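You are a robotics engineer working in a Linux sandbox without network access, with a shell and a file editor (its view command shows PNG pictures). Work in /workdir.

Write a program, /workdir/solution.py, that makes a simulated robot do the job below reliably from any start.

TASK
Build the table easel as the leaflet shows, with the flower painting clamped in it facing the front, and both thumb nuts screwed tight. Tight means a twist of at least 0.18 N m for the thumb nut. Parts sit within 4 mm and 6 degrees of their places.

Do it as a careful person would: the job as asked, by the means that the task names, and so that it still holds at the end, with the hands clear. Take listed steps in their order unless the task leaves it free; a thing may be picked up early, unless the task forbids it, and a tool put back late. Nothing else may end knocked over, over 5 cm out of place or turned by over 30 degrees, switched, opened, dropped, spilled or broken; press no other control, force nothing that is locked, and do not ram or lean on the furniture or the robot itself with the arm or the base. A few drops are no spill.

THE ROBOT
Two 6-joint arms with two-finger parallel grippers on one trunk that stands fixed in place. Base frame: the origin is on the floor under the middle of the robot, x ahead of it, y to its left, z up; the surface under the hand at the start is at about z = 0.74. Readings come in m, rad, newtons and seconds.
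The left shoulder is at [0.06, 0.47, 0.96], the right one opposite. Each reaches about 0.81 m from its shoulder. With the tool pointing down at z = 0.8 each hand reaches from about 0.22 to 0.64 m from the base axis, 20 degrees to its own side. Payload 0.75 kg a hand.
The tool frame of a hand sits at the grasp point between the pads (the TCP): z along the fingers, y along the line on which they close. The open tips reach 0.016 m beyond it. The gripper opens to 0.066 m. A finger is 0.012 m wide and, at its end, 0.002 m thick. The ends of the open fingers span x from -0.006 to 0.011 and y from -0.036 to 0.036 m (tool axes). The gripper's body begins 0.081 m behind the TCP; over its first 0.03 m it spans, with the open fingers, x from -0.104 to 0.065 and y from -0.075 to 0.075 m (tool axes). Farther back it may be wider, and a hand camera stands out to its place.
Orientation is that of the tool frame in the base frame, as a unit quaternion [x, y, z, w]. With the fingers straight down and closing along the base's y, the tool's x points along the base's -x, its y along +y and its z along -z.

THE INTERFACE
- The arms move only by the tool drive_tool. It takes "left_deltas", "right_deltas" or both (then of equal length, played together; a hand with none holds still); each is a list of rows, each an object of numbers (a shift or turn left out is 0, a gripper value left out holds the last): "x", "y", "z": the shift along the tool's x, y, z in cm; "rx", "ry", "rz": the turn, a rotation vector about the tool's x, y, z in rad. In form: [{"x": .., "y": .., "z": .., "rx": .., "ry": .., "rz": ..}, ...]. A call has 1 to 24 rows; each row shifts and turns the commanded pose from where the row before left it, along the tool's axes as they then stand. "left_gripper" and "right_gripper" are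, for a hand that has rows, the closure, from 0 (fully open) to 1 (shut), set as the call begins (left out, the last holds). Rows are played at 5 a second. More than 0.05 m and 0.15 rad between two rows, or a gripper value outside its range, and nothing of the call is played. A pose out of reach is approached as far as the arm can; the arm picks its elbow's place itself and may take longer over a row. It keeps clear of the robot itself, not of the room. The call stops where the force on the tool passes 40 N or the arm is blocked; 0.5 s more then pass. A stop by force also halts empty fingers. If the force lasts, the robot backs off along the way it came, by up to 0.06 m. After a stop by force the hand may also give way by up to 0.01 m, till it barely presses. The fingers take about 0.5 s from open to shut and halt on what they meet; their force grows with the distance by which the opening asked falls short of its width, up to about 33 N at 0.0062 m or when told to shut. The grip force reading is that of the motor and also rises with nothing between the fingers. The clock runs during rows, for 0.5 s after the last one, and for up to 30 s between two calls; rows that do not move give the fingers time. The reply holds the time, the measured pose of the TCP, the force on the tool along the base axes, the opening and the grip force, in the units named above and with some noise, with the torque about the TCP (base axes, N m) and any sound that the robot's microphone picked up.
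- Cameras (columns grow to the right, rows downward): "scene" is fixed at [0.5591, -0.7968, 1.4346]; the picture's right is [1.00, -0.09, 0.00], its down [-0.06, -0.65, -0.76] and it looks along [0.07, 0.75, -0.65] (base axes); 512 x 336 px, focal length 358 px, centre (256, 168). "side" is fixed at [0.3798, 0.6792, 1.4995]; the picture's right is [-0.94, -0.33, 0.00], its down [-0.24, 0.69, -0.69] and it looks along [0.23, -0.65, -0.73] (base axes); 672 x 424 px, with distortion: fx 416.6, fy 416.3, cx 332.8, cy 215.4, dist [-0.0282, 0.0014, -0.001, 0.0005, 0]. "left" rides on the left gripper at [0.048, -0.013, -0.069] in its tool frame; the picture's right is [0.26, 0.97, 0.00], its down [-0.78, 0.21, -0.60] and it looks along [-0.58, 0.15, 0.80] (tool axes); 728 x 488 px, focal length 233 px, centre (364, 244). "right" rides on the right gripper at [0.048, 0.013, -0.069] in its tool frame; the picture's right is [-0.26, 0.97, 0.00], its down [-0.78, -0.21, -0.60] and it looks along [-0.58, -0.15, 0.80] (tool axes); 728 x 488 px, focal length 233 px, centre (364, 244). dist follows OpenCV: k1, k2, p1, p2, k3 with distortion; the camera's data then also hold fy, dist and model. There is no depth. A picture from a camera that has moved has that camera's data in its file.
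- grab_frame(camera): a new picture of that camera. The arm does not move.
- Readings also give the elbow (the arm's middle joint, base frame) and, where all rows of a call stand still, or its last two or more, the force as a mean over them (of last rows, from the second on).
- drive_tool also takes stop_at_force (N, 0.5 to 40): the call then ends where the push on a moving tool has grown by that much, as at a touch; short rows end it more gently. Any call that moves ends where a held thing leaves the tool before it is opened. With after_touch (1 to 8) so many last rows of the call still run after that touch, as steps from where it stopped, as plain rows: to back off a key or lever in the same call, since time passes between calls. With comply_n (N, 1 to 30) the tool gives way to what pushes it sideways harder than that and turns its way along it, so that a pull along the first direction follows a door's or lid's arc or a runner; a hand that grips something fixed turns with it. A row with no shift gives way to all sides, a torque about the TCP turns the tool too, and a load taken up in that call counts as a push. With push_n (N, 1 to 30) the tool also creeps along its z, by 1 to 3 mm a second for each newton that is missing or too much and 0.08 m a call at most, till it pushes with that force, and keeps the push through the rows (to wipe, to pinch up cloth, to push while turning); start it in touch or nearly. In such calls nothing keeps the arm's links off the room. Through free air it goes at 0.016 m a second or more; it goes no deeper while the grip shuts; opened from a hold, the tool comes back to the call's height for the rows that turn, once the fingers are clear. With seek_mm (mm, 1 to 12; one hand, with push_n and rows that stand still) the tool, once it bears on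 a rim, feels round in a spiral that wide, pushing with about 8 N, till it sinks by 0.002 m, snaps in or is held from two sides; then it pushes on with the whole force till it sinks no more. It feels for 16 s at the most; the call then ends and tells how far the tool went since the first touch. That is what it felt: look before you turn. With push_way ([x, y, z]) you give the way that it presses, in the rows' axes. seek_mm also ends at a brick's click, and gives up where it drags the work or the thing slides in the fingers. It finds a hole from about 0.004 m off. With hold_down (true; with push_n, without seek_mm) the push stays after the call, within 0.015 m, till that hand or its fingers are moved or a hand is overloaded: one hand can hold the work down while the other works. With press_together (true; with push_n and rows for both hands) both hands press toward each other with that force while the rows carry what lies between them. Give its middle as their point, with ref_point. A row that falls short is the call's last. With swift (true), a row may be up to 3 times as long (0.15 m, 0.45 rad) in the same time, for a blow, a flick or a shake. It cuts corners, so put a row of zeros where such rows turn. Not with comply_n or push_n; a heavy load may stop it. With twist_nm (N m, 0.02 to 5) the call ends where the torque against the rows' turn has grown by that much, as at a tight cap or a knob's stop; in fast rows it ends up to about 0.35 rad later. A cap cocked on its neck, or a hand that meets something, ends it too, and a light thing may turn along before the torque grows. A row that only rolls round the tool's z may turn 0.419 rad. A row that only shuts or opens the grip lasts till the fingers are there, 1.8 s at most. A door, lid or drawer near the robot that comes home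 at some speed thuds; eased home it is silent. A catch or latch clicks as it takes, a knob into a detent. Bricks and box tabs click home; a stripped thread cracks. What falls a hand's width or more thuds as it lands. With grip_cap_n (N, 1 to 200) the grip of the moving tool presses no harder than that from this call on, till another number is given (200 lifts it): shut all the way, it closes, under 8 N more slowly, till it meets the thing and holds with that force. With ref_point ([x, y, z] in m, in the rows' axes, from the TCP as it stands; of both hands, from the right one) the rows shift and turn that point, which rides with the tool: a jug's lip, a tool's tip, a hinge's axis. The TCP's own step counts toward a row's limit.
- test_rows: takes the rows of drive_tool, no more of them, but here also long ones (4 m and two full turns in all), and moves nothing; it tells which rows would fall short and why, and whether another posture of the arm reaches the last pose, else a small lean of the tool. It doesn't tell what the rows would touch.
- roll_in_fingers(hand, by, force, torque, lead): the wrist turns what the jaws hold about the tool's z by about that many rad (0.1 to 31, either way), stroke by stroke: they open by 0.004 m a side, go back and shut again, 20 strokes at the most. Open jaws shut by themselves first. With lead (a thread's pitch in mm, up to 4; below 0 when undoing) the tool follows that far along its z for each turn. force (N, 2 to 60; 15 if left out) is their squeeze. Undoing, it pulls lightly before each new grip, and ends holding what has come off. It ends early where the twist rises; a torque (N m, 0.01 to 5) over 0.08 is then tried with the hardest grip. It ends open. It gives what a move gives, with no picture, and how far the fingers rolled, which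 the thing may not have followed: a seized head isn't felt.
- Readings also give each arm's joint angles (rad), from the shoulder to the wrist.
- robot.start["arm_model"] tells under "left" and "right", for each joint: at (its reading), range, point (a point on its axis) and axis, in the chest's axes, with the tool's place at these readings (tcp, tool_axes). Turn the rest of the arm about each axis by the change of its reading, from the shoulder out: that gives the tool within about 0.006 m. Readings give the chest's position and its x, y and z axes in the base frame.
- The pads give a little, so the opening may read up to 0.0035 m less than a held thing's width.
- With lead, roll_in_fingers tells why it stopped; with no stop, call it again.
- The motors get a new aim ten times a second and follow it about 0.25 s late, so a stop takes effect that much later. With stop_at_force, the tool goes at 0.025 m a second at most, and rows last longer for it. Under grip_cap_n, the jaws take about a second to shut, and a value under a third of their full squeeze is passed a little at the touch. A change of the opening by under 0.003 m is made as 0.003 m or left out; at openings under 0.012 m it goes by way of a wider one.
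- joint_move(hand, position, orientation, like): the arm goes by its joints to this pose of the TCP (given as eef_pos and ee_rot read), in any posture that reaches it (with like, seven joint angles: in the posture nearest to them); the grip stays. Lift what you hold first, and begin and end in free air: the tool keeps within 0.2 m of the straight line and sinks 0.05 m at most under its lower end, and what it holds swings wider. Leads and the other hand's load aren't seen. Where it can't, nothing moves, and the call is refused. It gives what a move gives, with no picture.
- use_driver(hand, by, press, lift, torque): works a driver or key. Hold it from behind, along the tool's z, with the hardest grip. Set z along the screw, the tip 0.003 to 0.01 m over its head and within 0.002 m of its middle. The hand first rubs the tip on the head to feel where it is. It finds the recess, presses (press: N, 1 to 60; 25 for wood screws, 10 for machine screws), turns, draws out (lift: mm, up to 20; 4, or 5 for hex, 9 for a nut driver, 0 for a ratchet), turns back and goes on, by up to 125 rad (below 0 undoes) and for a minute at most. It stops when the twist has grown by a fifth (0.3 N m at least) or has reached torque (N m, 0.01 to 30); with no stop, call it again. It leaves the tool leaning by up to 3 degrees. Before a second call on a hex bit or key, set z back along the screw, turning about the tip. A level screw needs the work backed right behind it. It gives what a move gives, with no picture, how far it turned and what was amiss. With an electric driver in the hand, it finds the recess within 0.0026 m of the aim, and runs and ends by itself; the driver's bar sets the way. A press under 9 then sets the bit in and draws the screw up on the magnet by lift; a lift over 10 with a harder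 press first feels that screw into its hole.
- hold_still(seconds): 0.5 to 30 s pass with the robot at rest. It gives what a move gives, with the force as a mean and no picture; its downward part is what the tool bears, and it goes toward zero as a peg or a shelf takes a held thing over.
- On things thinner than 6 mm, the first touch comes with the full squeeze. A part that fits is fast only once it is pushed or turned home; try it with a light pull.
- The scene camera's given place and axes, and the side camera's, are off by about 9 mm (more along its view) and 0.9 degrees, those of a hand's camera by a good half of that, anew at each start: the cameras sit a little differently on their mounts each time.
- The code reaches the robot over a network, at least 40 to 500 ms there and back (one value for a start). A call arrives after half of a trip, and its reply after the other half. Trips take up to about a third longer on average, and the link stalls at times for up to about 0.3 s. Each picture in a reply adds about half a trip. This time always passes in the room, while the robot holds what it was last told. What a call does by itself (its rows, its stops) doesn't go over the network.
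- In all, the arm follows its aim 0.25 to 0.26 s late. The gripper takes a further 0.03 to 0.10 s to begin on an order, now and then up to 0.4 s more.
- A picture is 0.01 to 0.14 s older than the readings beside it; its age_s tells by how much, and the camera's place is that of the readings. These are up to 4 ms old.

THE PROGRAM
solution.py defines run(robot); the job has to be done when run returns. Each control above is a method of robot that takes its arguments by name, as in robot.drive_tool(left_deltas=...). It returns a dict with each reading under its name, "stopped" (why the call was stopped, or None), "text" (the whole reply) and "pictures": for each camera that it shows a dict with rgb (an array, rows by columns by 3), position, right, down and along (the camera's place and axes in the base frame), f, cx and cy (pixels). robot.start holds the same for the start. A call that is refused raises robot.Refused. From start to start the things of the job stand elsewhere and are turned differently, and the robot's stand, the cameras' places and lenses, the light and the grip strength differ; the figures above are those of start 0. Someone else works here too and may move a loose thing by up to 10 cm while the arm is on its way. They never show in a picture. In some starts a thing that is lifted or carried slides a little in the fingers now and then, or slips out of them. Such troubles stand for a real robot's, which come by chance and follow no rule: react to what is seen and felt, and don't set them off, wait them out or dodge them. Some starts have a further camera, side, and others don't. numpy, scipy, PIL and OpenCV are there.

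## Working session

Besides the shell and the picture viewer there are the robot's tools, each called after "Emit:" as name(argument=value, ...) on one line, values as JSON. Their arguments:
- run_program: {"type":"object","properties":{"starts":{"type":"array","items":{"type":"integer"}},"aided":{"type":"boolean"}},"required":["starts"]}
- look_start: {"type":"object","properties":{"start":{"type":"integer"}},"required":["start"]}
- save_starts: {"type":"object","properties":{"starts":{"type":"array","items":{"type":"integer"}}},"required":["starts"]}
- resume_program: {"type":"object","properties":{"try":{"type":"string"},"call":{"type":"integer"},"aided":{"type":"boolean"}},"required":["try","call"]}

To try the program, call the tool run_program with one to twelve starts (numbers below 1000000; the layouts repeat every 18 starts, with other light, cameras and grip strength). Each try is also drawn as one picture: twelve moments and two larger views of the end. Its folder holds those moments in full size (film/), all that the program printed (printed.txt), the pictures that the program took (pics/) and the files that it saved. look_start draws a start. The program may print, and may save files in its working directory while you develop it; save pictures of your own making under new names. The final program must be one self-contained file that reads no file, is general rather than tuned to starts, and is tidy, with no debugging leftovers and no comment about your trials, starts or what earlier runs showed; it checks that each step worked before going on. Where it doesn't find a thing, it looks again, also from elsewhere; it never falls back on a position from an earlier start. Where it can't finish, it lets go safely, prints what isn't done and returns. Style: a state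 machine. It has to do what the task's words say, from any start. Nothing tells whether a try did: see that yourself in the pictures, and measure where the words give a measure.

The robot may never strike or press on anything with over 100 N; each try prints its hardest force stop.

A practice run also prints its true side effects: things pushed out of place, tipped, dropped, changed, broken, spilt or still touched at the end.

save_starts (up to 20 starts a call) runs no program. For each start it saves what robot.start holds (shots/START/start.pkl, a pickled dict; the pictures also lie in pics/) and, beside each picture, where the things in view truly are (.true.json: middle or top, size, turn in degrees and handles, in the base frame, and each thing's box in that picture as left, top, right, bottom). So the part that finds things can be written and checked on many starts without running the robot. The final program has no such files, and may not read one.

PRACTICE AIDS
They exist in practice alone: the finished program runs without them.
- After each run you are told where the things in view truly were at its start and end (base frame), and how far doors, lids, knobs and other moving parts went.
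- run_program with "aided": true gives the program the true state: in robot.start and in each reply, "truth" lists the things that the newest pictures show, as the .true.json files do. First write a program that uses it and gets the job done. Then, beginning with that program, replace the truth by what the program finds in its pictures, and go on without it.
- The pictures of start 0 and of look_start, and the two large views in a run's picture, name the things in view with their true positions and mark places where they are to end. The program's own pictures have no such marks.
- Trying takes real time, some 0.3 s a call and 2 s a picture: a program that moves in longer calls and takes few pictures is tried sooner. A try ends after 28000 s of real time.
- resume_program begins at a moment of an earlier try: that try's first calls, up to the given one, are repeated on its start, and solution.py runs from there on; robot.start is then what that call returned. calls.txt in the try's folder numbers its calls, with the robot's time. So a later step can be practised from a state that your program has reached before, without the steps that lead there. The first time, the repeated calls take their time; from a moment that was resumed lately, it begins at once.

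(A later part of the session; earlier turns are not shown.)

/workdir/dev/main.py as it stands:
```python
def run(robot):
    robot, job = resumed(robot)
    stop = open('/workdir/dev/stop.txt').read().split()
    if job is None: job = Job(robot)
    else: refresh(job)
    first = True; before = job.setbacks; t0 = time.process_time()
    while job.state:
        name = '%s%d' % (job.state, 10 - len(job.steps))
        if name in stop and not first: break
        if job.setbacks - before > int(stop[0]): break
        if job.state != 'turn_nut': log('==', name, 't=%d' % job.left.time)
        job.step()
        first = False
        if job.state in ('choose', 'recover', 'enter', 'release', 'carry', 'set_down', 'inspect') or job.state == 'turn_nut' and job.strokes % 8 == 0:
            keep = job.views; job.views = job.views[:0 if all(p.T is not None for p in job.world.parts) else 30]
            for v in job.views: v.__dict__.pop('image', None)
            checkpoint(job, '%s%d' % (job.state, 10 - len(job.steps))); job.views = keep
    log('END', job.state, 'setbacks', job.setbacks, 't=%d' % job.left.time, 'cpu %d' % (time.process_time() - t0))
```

Emit:
run_program(starts=[310,319,320,321,322,323,324,325,326,327,328,329], aided=true)

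```text
start 310: the program ran to its end; ended at 3009 s after 1260 calls; force stops 0; side effects: none; picture: runs/059_start310/film.png
truly, at the start (base frame, m): easel upright middle [0.507, -0.223, 0.763], turned -177.0 degrees; stop pin middle [0.397, -0.106, 0.765], turned 139.0 degrees; easel upright middle [0.571, -0.22, 0.763], turned -177.0 degrees; stop pin middle [0.466, -0.168, 0.765], turned 30.0 degrees; easel ledge middle [0.412, 0.295, 0.761], turned -93.0 degrees; flower painting middle [0.608, 0.284, 0.808], turned -93.0 degrees; canvas clamp middle [0.493, 0.291, 0.757], turned -93.0 degrees; head rail middle [0.559, 0.287, 0.755], turned -93.0 degrees; thumb nut middle [0.419, -0.237, 0.756], turned -135.0 degrees; thumb nut middle [0.409, -0.378, 0.754], turned 119.0 degrees; easel base middle [0.544, 0.045, 0.765], turned -90.0 degrees; rail board middle [0.503, 0.29, 0.754], turned -93.0 degrees; upright board middle [0.499, -0.223, 0.754], turned -87.0 degrees
truly, at the end (base frame, m): easel upright middle [0.501, 0.108, 0.875], turned -70.0 degrees; stop pin middle [0.535, -0.007, 0.815], turned 105.0 degrees; easel upright middle [0.542, -0.005, 0.875], turned -71.0 degrees; stop pin middle [0.495, 0.105, 0.815], turned 110.0 degrees; easel ledge middle [0.514, 0.049, 0.834], turned -70.0 degrees; flower painting middle [0.506, 0.047, 0.895], turned -70.0 degrees; canvas clamp middle [0.514, 0.049, 0.958], turned -70.0 degrees; head rail middle [0.521, 0.051, 0.987], turned -71.0 degrees; thumb nut middle [0.542, -0.005, 1.002], turned 143.0 degrees; thumb nut middle [0.501, 0.108, 1.002], turned -124.0 degrees; rail board middle [0.503, 0.29, 0.754], turned -93.0 degrees; upright board middle [0.499, -0.223, 0.754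], turned -87.0 degrees; cork ring middle [0.709, 0.355, 0.744], turned 90.0 degrees
The easel is built and both thumb nuts are tight.

start 319: the program ran to its end; ended at 3508 s after 1469 calls; force stops 0; side effects: none; picture: runs/059_start319/film.png
truly, at the start (base frame, m): easel upright middle [0.551, -0.219, 0.763], turned 178.0 degrees; stop pin middle [0.444, -0.34, 0.765], turned 129.0 degrees; easel upright middle [0.615, -0.222, 0.763], turned 178.0 degrees; stop pin middle [0.507, -0.426, 0.746], turned 1.0 degrees; easel ledge middle [0.474, 0.314, 0.761], turned -98.0 degrees; flower painting middle [0.668, 0.287, 0.808], turned -98.0 degrees; canvas clamp middle [0.555, 0.303, 0.757], turned -98.0 degrees; head rail middle [0.623, 0.342, 0.755], turned 87.0 degrees; thumb nut middle [0.495, -0.229, 0.756], turned 105.0 degrees; thumb nut middle [0.481, -0.284, 0.756], turned -33.0 degrees; upright board middle [0.543, -0.219, 0.754], turned -92.0 degrees; easel base middle [0.594, 0.045, 0.765], turned -90.0 degrees; rail board middle [0.565, 0.302, 0.754], turned -98.0 degrees
truly, at the end (base frame, m): easel upright middle [0.553, 0.116, 0.876], turned -70.0 degrees; stop pin middle [0.548, 0.114, 0.815], turned -55.0 degrees; easel upright middle [0.595, 0.004, 0.876], turned -70.0 degrees; stop pin middle [0.59, 0.002, 0.815], turned 109.0 degrees; easel ledge middle [0.568, 0.057, 0.834], turned -70.0 degrees; flower painting middle [0.556, 0.056, 0.895], turned -70.0 degrees; canvas clamp middle [0.566, 0.057, 0.958], turned -70.0 degrees; head rail middle [0.573, 0.06, 0.987], turned 110.0 degrees; thumb nut middle [0.593, 0.003, 1.002], turned 110.0 degrees; thumb nut middle [0.552, 0.115, 1.002], turned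 27.0 degrees; rail board middle [0.566, 0.301, 0.754], turned -97.0 degrees; upright board middle [0.543, -0.219, 0.754], turned -92.0 degrees
The easel is built and both thumb nuts are tight.

start 320: the program ran to its end; ended at 2718 s after 1252 calls; force stops 0; side effects: none; picture: runs/059_start320/film.png
truly, at the start (base frame, m): easel upright middle [0.553, -0.296, 0.763], turned -177.0 degrees; stop pin middle [0.521, -0.293, 0.754], turned 43.0 degrees; easel upright middle [0.617, -0.293, 0.763], turned -177.0 degrees; stop pin middle [0.448, -0.244, 0.765], turned 172.0 degrees; easel ledge middle [0.487, 0.232, 0.761], turned 82.0 degrees; flower painting middle [0.687, 0.278, 0.808], turned -87.0 degrees; canvas clamp middle [0.572, 0.273, 0.757], turned -87.0 degrees; head rail middle [0.638, 0.276, 0.755], turned -87.0 degrees; thumb nut middle [0.489, -0.343, 0.756], turned -130.0 degrees; thumb nut middle [0.488, -0.392, 0.756], turned 93.0 degrees; easel base middle [0.594, -0.005, 0.765], turned -90.0 degrees; rail board middle [0.582, 0.273, 0.754], turned -87.0 degrees; upright board middle [0.545, -0.296, 0.754], turned -87.0 degrees
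truly, at the end (base frame, m): easel upright middle [0.542, 0.066, 0.876], turned -65.0 degrees; stop pin middle [0.587, -0.045, 0.815], turned -67.0 degrees; easel upright middle [0.592, -0.043, 0.876], turned -66.0 degrees; stop pin middle [0.537, 0.064, 0.815], turned -52.0 degrees; easel ledge middle [0.561, 0.008, 0.834], turned -65.0 degrees; flower painting middle [0.551, 0.005, 0.895], turned -66.0 degrees; canvas clamp middle [0.56, 0.008, 0.958], turned -65.0 degrees; head rail middle [0.566, 0.011, 0.987], turned -66.0 degrees; thumb nut middle [0.591, -0.044, 1.002], turned 118.0 degrees; thumb nut middle [0.541, 0.065, 1.002], turned -13.0 degrees; upright board middle [0.545, -0.296, 0.754], turned -87.0 degrees; rail board middle [0.584, 0.274, 0.754], turned -86.0 degrees
carry: the head rail has left the fingers
The easel is built and both thumb nuts are tight.

start 321: the program ran to its end; ended at 2742 s after 1155 calls; force stops 0; side effects: none; picture: runs/059_start321/film.png
truly, at the start (base frame, m): easel upright middle [0.493, -0.327, 0.763], turned 177.0 degrees; stop pin middle [0.391, -0.244, 0.765], turned -105.0 degrees; easel upright middle [0.557, -0.33, 0.763], turned 177.0 degrees; stop pin middle [0.604, -0.399, 0.757], turned -4.0 degrees; easel ledge middle [0.433, 0.174, 0.761], turned 95.0 degrees; flower painting middle [0.625, 0.207, 0.808], turned -89.0 degrees; canvas clamp middle [0.51, 0.204, 0.757], turned -89.0 degrees; head rail middle [0.588, 0.231, 0.755], turned 94.0 degrees; thumb nut middle [0.422, -0.347, 0.756], turned 87.0 degrees; thumb nut middle [0.434, -0.416, 0.756], turned -33.0 degrees; rail board middle [0.521, 0.204, 0.754], turned -89.0 degrees; easel base middle [0.544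, -0.055, 0.765], turned -90.0 degrees; upright board middle [0.485, -0.326, 0.754], turned -93.0 degrees
truly, at the end (base frame, m): easel upright middle [0.51, 0.025, 0.875], turned -70.0 degrees; stop pin middle [0.545, -0.09, 0.815], turned 110.0 degrees; easel upright middle [0.551, -0.088, 0.875], turned -71.0 degrees; stop pin middle [0.504, 0.023, 0.815], turned -69.0 degrees; easel ledge middle [0.524, -0.034, 0.834], turned -70.0 degrees; flower painting middle [0.515, -0.038, 0.895], turned -70.0 degrees; canvas clamp middle [0.523, -0.034, 0.958], turned -70.0 degrees; head rail middle [0.529, -0.032, 0.987], turned 110.0 degrees; thumb nut middle [0.55, -0.088, 1.002], turned -77.0 degrees; thumb nut middle [0.51, 0.024, 1.002], turned -164.0 degrees; upright board middle [0.485, -0.326, 0.754], turned -93.0 degrees; rail board middle [0.521, 0.204, 0.754], turned -89.0 degrees
The easel is built and both thumb nuts are tight.

start 322: the program ran to its end; ended at 2839 s after 1291 calls; force stops 0; side effects: none; picture: runs/059_start322/film.png
truly, at the start (base frame, m): easel upright middle [0.554, -0.351, 0.763], turned -177.0 degrees; stop pin middle [0.515, -0.235, 0.755], turned -90.0 degrees; easel upright middle [0.618, -0.347, 0.763], turned -177.0 degrees; stop pin middle [0.446, -0.409, 0.757], turned 127.0 degrees; easel ledge middle [0.46, 0.316, 0.761], turned -72.0 degrees; flower painting middle [0.675, 0.248, 0.808], turned -87.0 degrees; canvas clamp middle [0.56, 0.241, 0.757], turned -87.0 degrees; head rail middle [0.626, 0.245, 0.755], turned -87.0 degrees; thumb nut middle [0.482, -0.352, 0.756], turned 73.0 degrees; thumb nut middle [0.508, -0.473, 0.756], turned -125.0 degrees; rail board middle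 [0.571, 0.242, 0.754], turned -87.0 degrees; easel base middle [0.594, -0.055, 0.765], turned -90.0 degrees; upright board middle [0.546, -0.351, 0.754], turned -87.0 degrees
truly, at the end (base frame, m): easel upright middle [0.536, 0.016, 0.876], turned -64.0 degrees; stop pin middle [0.582, -0.095, 0.815], turned -69.0 degrees; easel upright middle [0.587, -0.092, 0.876], turned -64.0 degrees; stop pin middle [0.53, 0.013, 0.815], turned -80.0 degrees; easel ledge middle [0.555, -0.041, 0.834], turned -65.0 degrees; flower painting middle [0.546, -0.047, 0.894], turned -65.0 degrees; canvas clamp middle [0.554, -0.042, 0.958], turned -65.0 degrees; head rail middle [0.561, -0.039, 0.987], turned -65.0 degrees; thumb nut middle [0.587, -0.093, 1.002], turned -13.0 degrees; thumb nut middle [0.535, 0.015, 1.002], turned 135.0 degrees; upright board middle [0.546, -0.351, 0.754], turned -87.0 degrees; rail board middle [0.572, 0.24, 0.754], turned -83.0 degrees
take: the clamp is no longer where it was
The easel is built and both thumb nuts are tight.

start 323: the program ran to its end; ended at 2767 s after 1217 calls; force stops 0; side effects: none; picture: runs/059_start323/film.png
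truly, at the start (base frame, m): easel upright middle [0.515, -0.232, 0.763], turned 178.0 degrees; stop pin middle [0.446, -0.212, 0.765], turned 174.0 degrees; easel upright middle [0.579, -0.234, 0.763], turned 178.0 degrees; stop pin middle [0.399, -0.279, 0.757], turned -80.0 degrees; easel ledge middle [0.433, 0.303, 0.761], turned -93.0 degrees; flower painting middle [0.629, 0.291, 0.808], turned -93.0 degrees; canvas clamp middle [0.514, 0.298, 0.757], turned -93.0 degrees; head rail middle [0.581, 0.294, 0.755], turned -93.0 degrees; thumb nut middle [0.452, -0.302, 0.756], turned -138.0 degrees; thumb nut middle [0.441, -0.367, 0.756], turned 104.0 degrees; easel base middle [0.544, 0.045, 0.765], turned -90.0 degrees; upright board middle [0.507, -0.231, 0.754], turned -92.0 degrees; rail board middle [0.525, 0.298, 0.754], turned -93.0 degrees
truly, at the end (base frame, m): easel upright middle [0.513, 0.092, 0.876], turned -70.0 degrees; stop pin middle [0.549, -0.023, 0.815], turned -75.0 degrees; easel upright middle [0.554, -0.021, 0.876], turned -70.0 degrees; stop pin middle [0.508, 0.09, 0.815], turned 108.0 degrees; easel ledge middle [0.527, 0.033, 0.834], turned -70.0 degrees; flower painting middle [0.517, 0.029, 0.894], turned -70.0 degrees; canvas clamp middle [0.526, 0.033, 0.958], turned -70.0 degrees; head rail middle [0.533, 0.035, 0.987], turned -70.0 degrees; thumb nut middle [0.553, -0.021, 1.002], turned -72.0 degrees; thumb nut middle [0.512, 0.091, 1.002], turned -4.0 degrees; rail board middle [0.525, 0.298, 0.754], turned -93.0 degrees; upright board middle [0.507, -0.231, 0.754], turned -92.0 degrees; cork ring middle [0.709, 0.355, 0.744], turned 90.0 degrees; cork ring middle [0.694, 0.275, 0.744], turned 90.0 degrees
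The easel is built and both thumb nuts are tight.

start 324: the program ran to its end; ended at 2918 s after 1341 calls; force stops 0; side effects: none; picture: runs/059_start324/film.png
truly, at the start (base frame, m): easel upright middle [0.557, -0.281, 0.763], turned -179.0 degrees; stop pin middle [0.454, -0.152, 0.765], turned 72.0 degrees; easel upright middle [0.621, -0.281, 0.763], turned -179.0 degrees; stop pin middle [0.51, -0.132, 0.757], turned 165.0 degrees; easel ledge middle [0.478, 0.291, 0.761], turned -93.0 degrees; flower painting middle [0.674, 0.281, 0.808], turned -93.0 degrees; canvas clamp middle [0.559, 0.287, 0.757], turned -93.0 degrees; head rail middle [0.625, 0.283, 0.755], turned -93.0 degrees; thumb nut middle [0.487, -0.307, 0.756], turned 91.0 degrees; thumb nut middle [0.507, -0.416, 0.756], turned 84.0 degrees; upright board middle [0.549, -0.281, 0.754], turned -89.0 degrees; easel base middle [0.594, -0.005, 0.765], turned -90.0 degrees; rail board middle [0.569, 0.286, 0.754], turned -93.0 degrees
truly, at the end (base frame, m): easel upright middle [0.548, 0.066, 0.875], turned -69.0 degrees; stop pin middle [0.584, -0.048, 0.815], turned 109.0 degrees; easel upright middle [0.59, -0.046, 0.875], turned -70.0 degrees; stop pin middle [0.542, 0.064, 0.815], turned -67.0 degrees; easel ledge middle [0.562, 0.008, 0.834], turned -69.0 degrees; flower painting middle [0.554, 0.006, 0.895], turned -69.0 degrees; canvas clamp middle [0.562, 0.008, 0.958], turned -69.0 degrees; head rail middle [0.569, 0.011, 0.987], turned -70.0 degrees; thumb nut middle [0.59, -0.045, 1.002], turned -8.0 degrees; thumb nut middle [0.549, 0.066, 1.002], turned -17.0 degrees; upright board middle [0.549, -0.281, 0.754], turned -89.0 degrees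; rail board middle [0.57, 0.286, 0.754], turned -93.0 degrees
check: the painting is not in its place
The easel is built and both thumb nuts are tight.

start 325: the program ran to its end; ended at 3022 s after 1298 calls; force stops 0; side effects: none; picture: runs/059_start325/film.png
truly, at the start (base frame, m): easel upright middle [0.556, -0.3, 0.763], turned -176.0 degrees; stop pin middle [0.501, -0.166, 0.765], turned -100.0 degrees; easel upright middle [0.619, -0.296, 0.763], turned -176.0 degrees; stop pin middle [0.458, -0.159, 0.757], turned 137.0 degrees; easel ledge middle [0.47, 0.279, 0.761], turned -88.0 degrees; flower painting middle [0.666, 0.285, 0.808], turned -88.0 degrees; canvas clamp middle [0.551, 0.281, 0.757], turned -88.0 degrees; head rail middle [0.617, 0.283, 0.755], turned -88.0 degrees; thumb nut middle [0.494, -0.31, 0.756], turned -108.0 degrees; thumb nut middle [0.498, -0.427, 0.756], turned 2.0 degrees; easel base middle [0.594, -0.005, 0.765], turned -90.0 degrees; rail board middle [0.561, 0.282, 0.754], turned -88.0 degrees; upright board middle [0.548, -0.3, 0.754], turned -86.0 degrees
truly, at the end (base frame, m): easel upright middle [0.546, 0.064, 0.876], turned -64.0 degrees; stop pin middle [0.54, 0.061, 0.815], turned -68.0 degrees; easel upright middle [0.597, -0.043, 0.876], turned -65.0 degrees; stop pin middle [0.591, -0.046, 0.815], turned 115.0 degrees; easel ledge middle [0.564, 0.007, 0.834], turned -64.0 degrees; flower painting middle [0.556, 0.002, 0.895], turned -65.0 degrees; canvas clamp middle [0.565, 0.007, 0.958], turned -64.0 degrees; head rail middle [0.573, 0.011, 0.987], turned -64.0 degrees; thumb nut middle [0.598, -0.043, 1.002], turned -175.0 degrees; thumb nut middle [0.547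, 0.065, 1.002], turned -33.0 degrees; upright board middle [0.548, -0.3, 0.754], turned -86.0 degrees; rail board middle [0.56, 0.282, 0.754], turned -88.0 degrees
take: the clamp is no longer where it was
The easel is built and both thumb nuts are tight.

start 326: the program ran to its end; ended at 3470 s after 1374 calls; force stops 0; side effects: none; picture: runs/059_start326/film.png
truly, at the start (base frame, m): easel upright middle [0.551, -0.224, 0.763], turned 176.0 degrees; stop pin middle [0.433, -0.296, 0.757], turned -103.0 degrees; easel upright middle [0.615, -0.228, 0.763], turned 176.0 degrees; stop pin middle [0.44, -0.35, 0.765], turned 61.0 degrees; easel ledge middle [0.487, 0.348, 0.761], turned -94.0 degrees; flower painting middle [0.682, 0.336, 0.808], turned -94.0 degrees; canvas clamp middle [0.568, 0.343, 0.757], turned -94.0 degrees; head rail middle [0.634, 0.339, 0.755], turned -94.0 degrees; thumb nut middle [0.463, -0.251, 0.756], turned -36.0 degrees; thumb nut middle [0.475, -0.312, 0.756], turned 86.0 degrees; easel base middle [0.594, 0.045, 0.765], turned -90.0 degrees; upright board middle [0.543, -0.223, 0.754], turned -94.0 degrees; rail board middle [0.578, 0.342, 0.754], turned -94.0 degrees; violet print cap middle [0.759, 0.185, 0.746], turned -90.0 degrees; cork ring middle [0.744, 0.275, 0.744], turned 90.0 degrees
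truly, at the end (base frame, m): easel upright middle [0.559, 0.119, 0.876], turned -76.0 degrees; stop pin middle [0.553, 0.117, 0.815], turned -70.0 degrees; easel upright middle [0.587, 0.003, 0.876], turned -76.0 degrees; stop pin middle [0.581, 0.001, 0.815], turned 91.0 degrees; easel ledge middle [0.566, 0.059, 0.834], turned -76.0 degrees; flower painting middle [0.557, 0.057, 0.895], turned -76.0 degrees; canvas clamp middle [0.565, 0.059, 0.958], turned -76.0 degrees; head rail middle [0.572, 0.061, 0.987], turned -77.0 degrees; thumb nut middle [0.586, 0.003, 1.002], turned 13.0 degrees; thumb nut middle [0.557, 0.118, 1.002], turned 46.0 degrees; rail board middle [0.58, 0.342, 0.754], turned -92.0 degrees; upright board middle [0.543, -0.223, 0.754], turned -94.0 degrees
The easel is built and both thumb nuts are tight.

start 327: the program ran to its end; ended at 3052 s after 1319 calls; force stops 0; side effects: none; picture: runs/059_start327/film.png
truly, at the start (base frame, m): easel upright middle [0.541, -0.294, 0.763], turned -176.0 degrees; stop pin middle [0.486, -0.193, 0.767], turned -117.0 degrees; easel upright middle [0.605, -0.289, 0.763], turned -176.0 degrees; stop pin middle [0.575, -0.14, 0.757], turned 136.0 degrees; easel ledge middle [0.482, 0.269, 0.761], turned -86.0 degrees; flower painting middle [0.678, 0.281, 0.808], turned -86.0 degrees; canvas clamp middle [0.563, 0.274, 0.757], turned -86.0 degrees; head rail middle [0.629, 0.278, 0.755], turned -86.0 degrees; thumb nut middle [0.462, -0.294, 0.756], turned 151.0 degrees; thumb nut middle [0.477, -0.39, 0.756], turned 94.0 degrees; upright board middle [0.533, -0.294, 0.754], turned -86.0 degrees; easel base middle [0.594, -0.005, 0.765], turned -90.0 degrees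; rail board middle [0.573, 0.275, 0.754], turned -86.0 degrees
truly, at the end (base frame, m): easel upright middle [0.546, 0.069, 0.876], turned -65.0 degrees; stop pin middle [0.59, -0.042, 0.815], turned -81.0 degrees; easel upright middle [0.596, -0.039, 0.876], turned -66.0 degrees; stop pin middle [0.54, 0.067, 0.815], turned -61.0 degrees; easel ledge middle [0.564, 0.012, 0.834], turned -65.0 degrees; flower painting middle [0.556, 0.008, 0.895], turned -65.0 degrees; canvas clamp middle [0.563, 0.012, 0.958], turned -65.0 degrees; head rail middle [0.57, 0.015, 0.987], turned -65.0 degrees; thumb nut middle [0.595, -0.04, 1.002], turned 96.0 degrees; thumb nut middle [0.545, 0.069, 1.002], turned 17.0 degrees; upright board middle [0.533, -0.294, 0.754], turned -86.0 degrees; rail board middle [0.577, 0.276, 0.754], turned -85.0 degrees
take: the head rail is no longer where it was
The easel is built and both thumb nuts are tight.

start 328: the program ran to its end; ended at 2784 s after 1185 calls; force stops 0; side effects: none; picture: runs/059_start328/film.png
truly, at the start (base frame, m): easel upright middle [0.507, -0.223, 0.763], turned -176.0 degrees; stop pin middle [0.397, -0.106, 0.765], turned 139.0 degrees; easel upright middle [0.571, -0.219, 0.763], turned -176.0 degrees; stop pin middle [0.466, -0.168, 0.765], turned 30.0 degrees; easel ledge middle [0.412, 0.295, 0.761], turned -93.0 degrees; flower painting middle [0.608, 0.285, 0.808], turned -93.0 degrees; canvas clamp middle [0.493, 0.291, 0.757], turned -93.0 degrees; head rail middle [0.559, 0.287, 0.755], turned -93.0 degrees; thumb nut middle [0.419, -0.237, 0.756], turned -135.0 degrees; thumb nut middle [0.409, -0.377, 0.754], turned 119.0 degrees; upright board middle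 [0.499, -0.223, 0.754], turned -86.0 degrees; easel base middle [0.544, 0.045, 0.765], turned -90.0 degrees; rail board middle [0.503, 0.29, 0.754], turned -93.0 degrees; violet bottle cap middle [0.681, -0.084, 0.746], turned -21.0 degrees
truly, at the end (base frame, m): easel upright middle [0.498, 0.099, 0.876], turned -70.0 degrees; stop pin middle [0.534, -0.015, 0.815], turned 127.0 degrees; easel upright middle [0.54, -0.013, 0.876], turned -70.0 degrees; stop pin middle [0.493, 0.097, 0.815], turned 96.0 degrees; easel ledge middle [0.512, 0.04, 0.834], turned -70.0 degrees; flower painting middle [0.504, 0.036, 0.895], turned -70.0 degrees; canvas clamp middle [0.511, 0.04, 0.958], turned -70.0 degrees; head rail middle [0.518, 0.042, 0.987], turned -70.0 degrees; thumb nut middle [0.538, -0.014, 1.002], turned -177.0 degrees; thumb nut middle [0.497, 0.098, 1.002], turned -179.0 degrees; rail board middle [0.503, 0.29, 0.754], turned -93.0 degrees; upright board middle [0.499, -0.223, 0.754], turned -86.0 degrees; cork ring middle [0.709, 0.355, 0.744], turned 90.0 degrees
The easel is built and both thumb nuts are tight.

start 329: the program ran to its end; ended at 2647 s after 1250 calls; force stops 0; side effects: none; picture: runs/059_start329/film.png
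truly, at the start (base frame, m): easel upright middle [0.505, -0.213, 0.763], turned 175.0 degrees; stop pin middle [0.397, -0.146, 0.757], turned 74.0 degrees; easel upright middle [0.569, -0.218, 0.763], turned 175.0 degrees; stop pin middle [0.402, -0.083, 0.757], turned 121.0 degrees; easel ledge middle [0.409, 0.34, 0.761], turned -92.0 degrees; flower painting middle [0.605, 0.331, 0.808], turned -92.0 degrees; canvas clamp middle [0.49, 0.336, 0.757], turned -92.0 degrees; head rail middle [0.55, 0.401, 0.755], turned -95.0 degrees; thumb nut middle [0.454, -0.208, 0.756], turned 157.0 degrees; thumb nut middle [0.435, -0.277, 0.756], turned 10.0 degrees; rail board middle [0.501, 0.336, 0.754], turned -92.0 degrees; easel base middle [0.544, 0.095, 0.765], turned -90.0 degrees; upright board middle [0.497, -0.212, 0.754], turned -95.0 degrees; violet print cap middle [0.709, 0.235, 0.746], turned -90.0 degrees; cork ring middle [0.694, 0.325, 0.744], turned 90.0 degrees
truly, at the end (base frame, m): easel upright middle [0.514, 0.139, 0.875], turned -71.0 degrees; stop pin middle [0.509, 0.137, 0.815], turned -68.0 degrees; easel upright middle [0.554, 0.027, 0.875], turned -71.0 degrees; stop pin middle [0.548, 0.024, 0.815], turned 108.0 degrees; easel ledge middle [0.527, 0.08, 0.834], turned -71.0 degrees; flower painting middle [0.519, 0.077, 0.895], turned -71.0 degrees; canvas clamp middle [0.527, 0.08, 0.958], turned -71.0 degrees; head rail middle [0.534, 0.083, 0.987], turned -71.0 degrees; thumb nut middle [0.553, 0.026, 1.002], turned 127.0 degrees; thumb nut middle [0.514, 0.139, 1.002], turned 31.0 degrees; rail board middle [0.5, 0.336, 0.754], turned -92.0 degrees; upright board middle [0.497, -0.212, 0.754], turned -95.0 degrees; cork ring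 middle [0.694, 0.325, 0.744], turned 90.0 degrees; cork ring middle [0.709, 0.405, 0.744], turned 90.0 degrees; easel base middle [0.53, 0.081, 0.765], turned -71.0 degrees
check: the painting is not in its place
The easel is built and both thumb nuts are tight.
```

```bash
cd /workdir && cp -r src src_v7 && ls && cat dev/build.sh && wc -l src/*.py
```

```text
__pycache__
dev
pics
runs
shots
solution.py
src
src_old1
src_old2
src_v1
src_v2
src_v3
src_v4
src_v5
src_v6
src_v7
start0
v
#!/bin/bash
# build.sh            -> final (lines ending in "# dev" removed)
# build.sh dev/main.py -> with harness
cd /workdir
if [ $# -gt 0 ]; then cat src/*.py dev/harness.py dev/draw.py "$@" > solution.py; else cat src/*.py | grep -v '# dev$' > solution.py; fi
python -m py_compile solution.py && wc -l solution.py
    98 src/a_geom.py
   100 src/b_shapes.py
    68 src/c_kin.py
   203 src/d_vision.py
   363 src/e_arm.py
   203 src/f_parts.py
   350 src/g_search.py
   189 src/h_look.py
   180 src/i_plan.py
   121 src/j_hands.py
   390 src/k_place.py
   180 src/l_fasten.py
   251 src/m_job.py
  2696 total
```

```bash
cd /workdir; ls runs | tail -15; for d in runs/059*; do echo $d; grep TROUBLE $d/log.txt; tail -1 $d/log.txt; done
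```

```text
058_start317
058_start318
058_start319
059_start310
059_start319
059_start320
059_start321
059_start322
059_start323
059_start324
059_start325
059_start326
059_start327
059_start328
059_start329
runs/059_start310
[1260] END None setbacks 0 t=3008 cpu 215
runs/059_start319
[1469] END None setbacks 0 t=3507 cpu 258
runs/059_start320
[673] TROUBLE the head rail has left the fingers
[1252] END None setbacks 1 t=2717 cpu 210
runs/059_start321
[1155] END None setbacks 0 t=2741 cpu 233
runs/059_start322
[597] TROUBLE the clamp is no longer where it was
[1291] END None setbacks 1 t=2838 cpu 208
runs/059_start323
[1217] END None setbacks 0 t=2767 cpu 195
runs/059_start324
[566] TROUBLE the painting is not in its place
[1341] END None setbacks 1 t=2917 cpu 199
runs/059_start325
[555] TROUBLE the clamp is no longer where it was
[1298] END None setbacks 1 t=3022 cpu 207
runs/059_start326
[1374] END None setbacks 0 t=3469 cpu 244
runs/059_start327
[631] TROUBLE the head rail is no longer where it was
[1319] END None setbacks 1 t=3052 cpu 202
runs/059_start328
[1185] END None setbacks 0 t=2784 cpu 218
runs/059_start329
[526] TROUBLE the painting is not in its place
[1250] END None setbacks 1 t=2646 cpu 231
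```

```bash
cd /workdir && cat src/m_job.py
```

```text
# ---------------------------------------------------------------- states: the job as a whole

class Job(Fastening):
    """The state machine. A state that meets trouble is followed by recover, and too much of it by give_up."""

    def __init__(self, robot):
        super().__init__(robot)
        world = self.world
        self.steps = [(world.uprights, 1), (world.uprights, -1), (world.pins, 1), (world.pins, -1), ([world.ledge], 0),
                      ([world.painting], 0), ([world.clamp], 0), ([world.rail], 0), (world.nuts, 1), (world.nuts, -1)]
        self.state, self.failed, self.arm, self.part, self.side = 'survey', None, self.left, None, 0
        self.troubles = self.setbacks = self.lost = self.regrasps = self.draws = self.pokes = self.all_pokes = 0
        self.views, self.sought, self.tight = [], [], []
        self.engaged = self.second = self.stopover = self.inspected = False
        self.twist, self.aside, self.counter, self.wound = np.eye(4), np.eye(4), np.zeros(3), 0.0

    def step(self):
        try:
            self.state = getattr(self, self.state)()
        except Exception as trouble:
            print(f'{self.state}: {trouble}')
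            log('TROUBLE', trouble if isinstance(trouble, Trouble) else traceback.format_exc())  # dev
            self.failed, self.troubles, self.setbacks = self.state, self.troubles + 1, self.setbacks + 1
            self.state = 'recover' if self.troubles < 9 and self.setbacks < 30 else 'give_up'

    def survey(self):
        world, views = self.world, self.calibrate()
        for arm in self.arms:
            side = np.sign(arm.chain.shoulder[1])
            spot = square(world.base.T[:3, 3] + [-0.04, 0.28 * side, 0], 0.13)
            for toward in ([-0.35, 0.45 * side, 1], [-0.35, -0.35 * side, 1], [-0.7, 0, 1]):
                views.append(self.look(arm, spot, 0.3, toward, 0.2, floor=TABLE_Z + 0.17))
            self.park(arm)
        world.home, self.views = world.base.T, [view for view in views if view]
        world.edge = world.home[0, 3] - 0.19
        self.account(self.views, 0.04)
        log('found', ' '.join('%s%d' % (p.name[:2], 100 * p.worth if p.T is not None else 0) for p in world.parts))  # dev
        return 'choose'

    def seek(self):
        """Look for what is missing where the cameras have looked least, farther and farther off."""
        world, self.lost = self.world, self.lost + 1
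        part = next(p for p in world.parts if p.T is None)
        if self.lost > 20:
            print(f'The {part.name} is nowhere to be found.')
            return 'give_up'
        margin = 0.04 if self.lost < 4 and part.last is None else 0.14
        if part.last is not None and self.lost < 5:
            area = around(part.last, 0.02 + 0.03 * self.lost)
        else:
            area = around(world.worktop(), margin if world.boards[0].T is not None else 0.3)
        twins = [p.middle() for p in world.known() if p.name == part.name and not p.built]
        likely = [part.last] * (part.last is not None) + twins + [world.home[:3, 3]]
        spots = [p for p in part.hunches if all(norm((p - done)[:2]) > 0.04 for done in self.sought)]
        area &= world.table() & (AREA[..., 0] < 0.7)
        spot = spots[0] if spots and self.lost % 3 else blind_spot(self.views, area, likely[0])
        self.sought.append(spot)
        arm, tall = self.nearest(spot), world.painting.T is None
        self.park(arm.other)
        views = self.look_down(arm, spot, 0.07, 0.27 if tall else 0.2, 2, 0.16 if tall else 0.1)
        for other in [p for p in world.known() if self.failed and p not in world.easel() and not p.lodged]:
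            before = other.T
            if other in world.boards:
                if judge(other, views, world, (6, 6, 1, 0.5, 0.5, 2)) < 0.6:
                    other.T = before
            elif sum(shown(view, other, world) > 0.8 for view in views) > 1:
                if judge(other, views, world, (3, 3, 2, 2, 2, 2)) < 0.35:
                    other.lose()
        self.views = views + self.views[:24]
        self.account(self.views, margin)
        if part.T is None and part not in world.boards:  # older views may be out of date
            hunches = part.hunches
            search(part, views, world, world.table() & around(spot, 0.08), least=0.7)
            part.hunches += hunches
        log('seek', part.name, spot / MM, ' '.join('%s%d' % (p.name[:2], 100 * p.worth if p.T is not None else 0) for p in world.parts if not p.built))  # dev
        snap('seek', views, world)  # dev
        return 'choose'

    def stand(self):
        """Where the base is to stand: nearer and turned toward the right arm, as far as the other things allow."""
        world, centre = self.world, pose((BASE.low + BASE.high) / 2)
        home, options = world.home @ centre, []
        wanted = np.clip(([0.52, 0.02, 0] - home[:3, 3]) * [1, 0.4, 0], [-0.038, -0.022, 0], [0, 0.022, 0])
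        for x, y, angle in np.mgrid[-40:1:5, -36:37:4, 22:-1:-2].reshape(3, -1).T:
            if np.hypot(x, y) <= 40:
                shift = np.array([x, y, 0]) * MM
                options.append((norm((shift - wanted) * [1, 0.5, 0]) / (8 * MM) + (22 - angle) / 4,
                                nudged(home, np.r_[shift, 0, 0, angle * DEG]) @ inv(centre)))
        room = min(6 * MM, world.room(world.base, world.base.T))
        for _, goal in sorted(options, key=lambda o: o[0]):
            way = [nudged(world.base.T, gap(goal, world.base.T) * k) for k in (1, 0.6, 0.3)]
            if all(world.room(world.base, T) >= room for T in way):
                return goal
        return world.home

    def base_astray(self, limits=(45 * MM, 27 * DEG)):
        centre = pose((BASE.low + BASE.high) / 2)
        d = gap(self.world.base.T @ centre, self.world.home @ centre)
        return norm(d[:2]) > limits[0] or abs(d[5]) > limits[1]

    def best_drag(self, goal):
        """The cost, arm and grasp with which the base is best slid to a goal."""
        base, options, best = self.world.base, [], (np.inf, None, None)
        path, holds = [nudged(base.T, gap(goal, base.T) * k) for k in np.linspace(0, 1, 5)], grasps(base, base.leans)
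        for arm in self.arms:
            tools, costs = ways_to(arm, base, path, [g.T for g in holds], False)
            for k, grasp in enumerate(holds):
                fault = abs(grasp.T[2, 2] + 0.7) + abs(grasp.lean) / 6 + 0.3 * self.troubles * self.dice.random()
                options.append((fault + costs[k, 0], fault, arm, grasp, tools[k], costs[k]))
        for bound, fault, arm, grasp, tools, costs in sorted(options, key=lambda o: o[0]):
            if bound < best[0]:
                cost = fault + roomiest(arm, base, grasp, tools, costs, True)[0]
                best = min(best, (cost, arm, grasp), key=lambda b: b[0])
        return best

    def draw_base(self):
        """Slide the base a little way over the table, so that both arms reach all of the easel."""
        world, base, stand, options = self.world, self.world.base, self.stand(), []
        for share in (1, 0.5, 0):
            goal = nudged(base.T, gap(stand, base.T) * [1, 1, 1, 1, 1, share])
            cost, arm, grasp = self.best_drag(goal)
            options.append((cost + 6 * (1 - share), goal, arm, grasp))
        cost, goal, arm, self.grasp = min(options, key=lambda o: o[0])
        if cost == np.inf:
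            raise Trouble('no hand can take hold of the base')
        log('drag', arm.side, mm(self.grasp.T), mm(inv(world.home) @ goal))  # dev
        self.arm, self.part = arm, base
        self.park(arm.other)
        self.reach(arm, base, self.grasp, 1)
        self.shut(arm, base, self.grasp)
        lead = np.zeros(6)
        for stage in range(7):
            d = gap(goal, base.T) * [1, 1, 0, 0, 0, 1]
            if norm(d[:2]) < 3 * MM and abs(d[5]) < 1.5 * DEG:
                break
            lead[:2] += 0.5 * d[:2] * (stage > 0) * min(1, 8 * MM / norm(d[:2]))
            arm.slide(nudged(base.T, np.repeat([0.8, 0.6], 3) * d + lead) @ inv(arm.grip), 4 * MM, False, base.T[:3, 3])
            log('dragged', mm(inv(world.home) @ base.T))  # dev
        arm.follow([arm.q], False)
        world.rebuild()
        self.let_go(arm, base, 20 * MM)
        self.find_easel(arm)
        d = gap(stand, base.T)
        self.draws += 1 if self.draws or norm(d[:2]) < 8 * MM and abs(d[5]) < 4 * DEG else 0.5
        self.park(arm)
        return 'choose'

    def choose(self):
        """Decide what comes next."""
        world = self.world
        if any(p.T is None for p in world.parts):
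            return 'seek'
        if self.draws < 1 or self.draws < 6 and self.base_astray():
            return 'draw_base'
        loose = [nut for nut in world.nuts if nut.built and nut not in self.tight]
        due = self.pins_due(0.5) if self.part in world.pins or self.pins_due() else []
        due = self.pins_due(0.35) if self.inspected else due
        if due or loose:
            self.part = (due + loose)[0]
            return 'see_pin' if due else 'grip_nut'
        if not self.steps:
            return 'finish' if self.inspected else 'inspect'
        parts, self.side = self.steps[0]
        parts = [p for p in parts if p.lodged] or [p for p in parts if not p.built]
        cost, best, self.part = min(((*self.direct_plan(p), p) for p in parts), key=lambda p: p[0])
        self.arm = best[0] if best else self.nearest(self.part.middle())
        if not self.part.sure:
            return 'spot'
        other = self.stopover_plan(self.part) if cost > 4 and not self.part.lodged else (np.inf, None)
        self.stopover = other[0] + 3 * (1 + self.regrasps) < cost
        if min(cost, other[0]) == np.inf or self.regrasps > 12:
            self.part.sure = False
            raise Trouble(f'no arm can bring the {self.part.name} to its place')
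        self.arm, self.grasp, pick, _ = other[1] if self.stopover else best
        self.part.T = self.part.T @ self.part.alike[pick]
        log('plan', self.part.name, self.arm.side, cost, other[0], self.grasp.lean, apply(self.grasp.T, PADS) / MM, (self.part.T @ self.grasp.T)[:3, :3].T.ravel())  # dev
        return 'take'

    def inspect(self):
        """A last look at the whole easel. The pins are seen to after it."""
        views = self.face(self.world.painting)
        for part in [p for p in self.world.easel()[1:] if p not in self.world.pins]:
            match, error = self.locate(part, views)
            if match > 0.45 and np.any(np.abs(error) > [4, 4, 4, 6, 6, 6]):
                print(f'The {part.name} is not quite in its place.')
        snap('inspect', views, self.world)  # dev
        for pin in self.world.pins:
            pin.seen = -np.inf
        self.inspected = True
        return 'choose'

    def finish(self):
        for arm in self.arms:
            self.park(arm)
        print('The easel is built and both thumb nuts are tight.')
        return None

    def recover(self):
        """Get the hand free, and learn what the trouble has changed."""
        world, arm, part, held = self.world, self.arm, self.part, self.arm.held
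        for each in self.arms:
            each.claim = []
        if world.home is None:
            return 'survey'
        if held and held is not world.base and arm.opening >= 0.6 * arm.span:
            if self.engaged and self.failed == 'recover':
                return 'release'
            if self.engaged:
                self.withdraw()
            if self.failed in ('align', 'enter', 'insert') and self.troubles % 2 and self.firm(arm):
                self.park(arm)
                self.note_easel(arm.other)
                return 'carry'
            return 'set_down'
        self.views, self.sought, self.lost = [], [], 0
        if held or arm.clearance(arm.q, other=False)[0] < 15 * MM:
            self.let_go(arm, part, 12 * MM if held or arm.opening > 5 * MM or not part.built else 0)
        if self.engaged:
            return 'check'
        if held and held is not world.base:
            held.lose()
        self.park(arm)
        if self.failed not in ('spot', 'take', 'seek', 'choose'):
            self.park(arm.other)
            self.note_easel(arm)
        return 'choose'

    def give_up(self):
        """Put down what is held, clear the hands and say what is left."""
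        def unload():
            if self.arm.held and self.arm.held is not self.world.base and not self.engaged:
                self.set_down()

        for action in (unload, lambda: self.let_go(self.arm, self.part), lambda: self.park(self.arm),
                       lambda: self.park(self.arm.other)):
            try:
                action()
            except Exception as trouble:
                print(f'give_up: {trouble}')
        left = [f'place the {parts[0].name}' for parts, _ in self.steps]
        left += ['tighten a thumb nut'] * (2 - len(self.tight))
        print('Not done:', ', '.join(left or ['the last check']))
        return None


def run(robot):
    job = Job(robot)
    while job.state:
        job.step()
```

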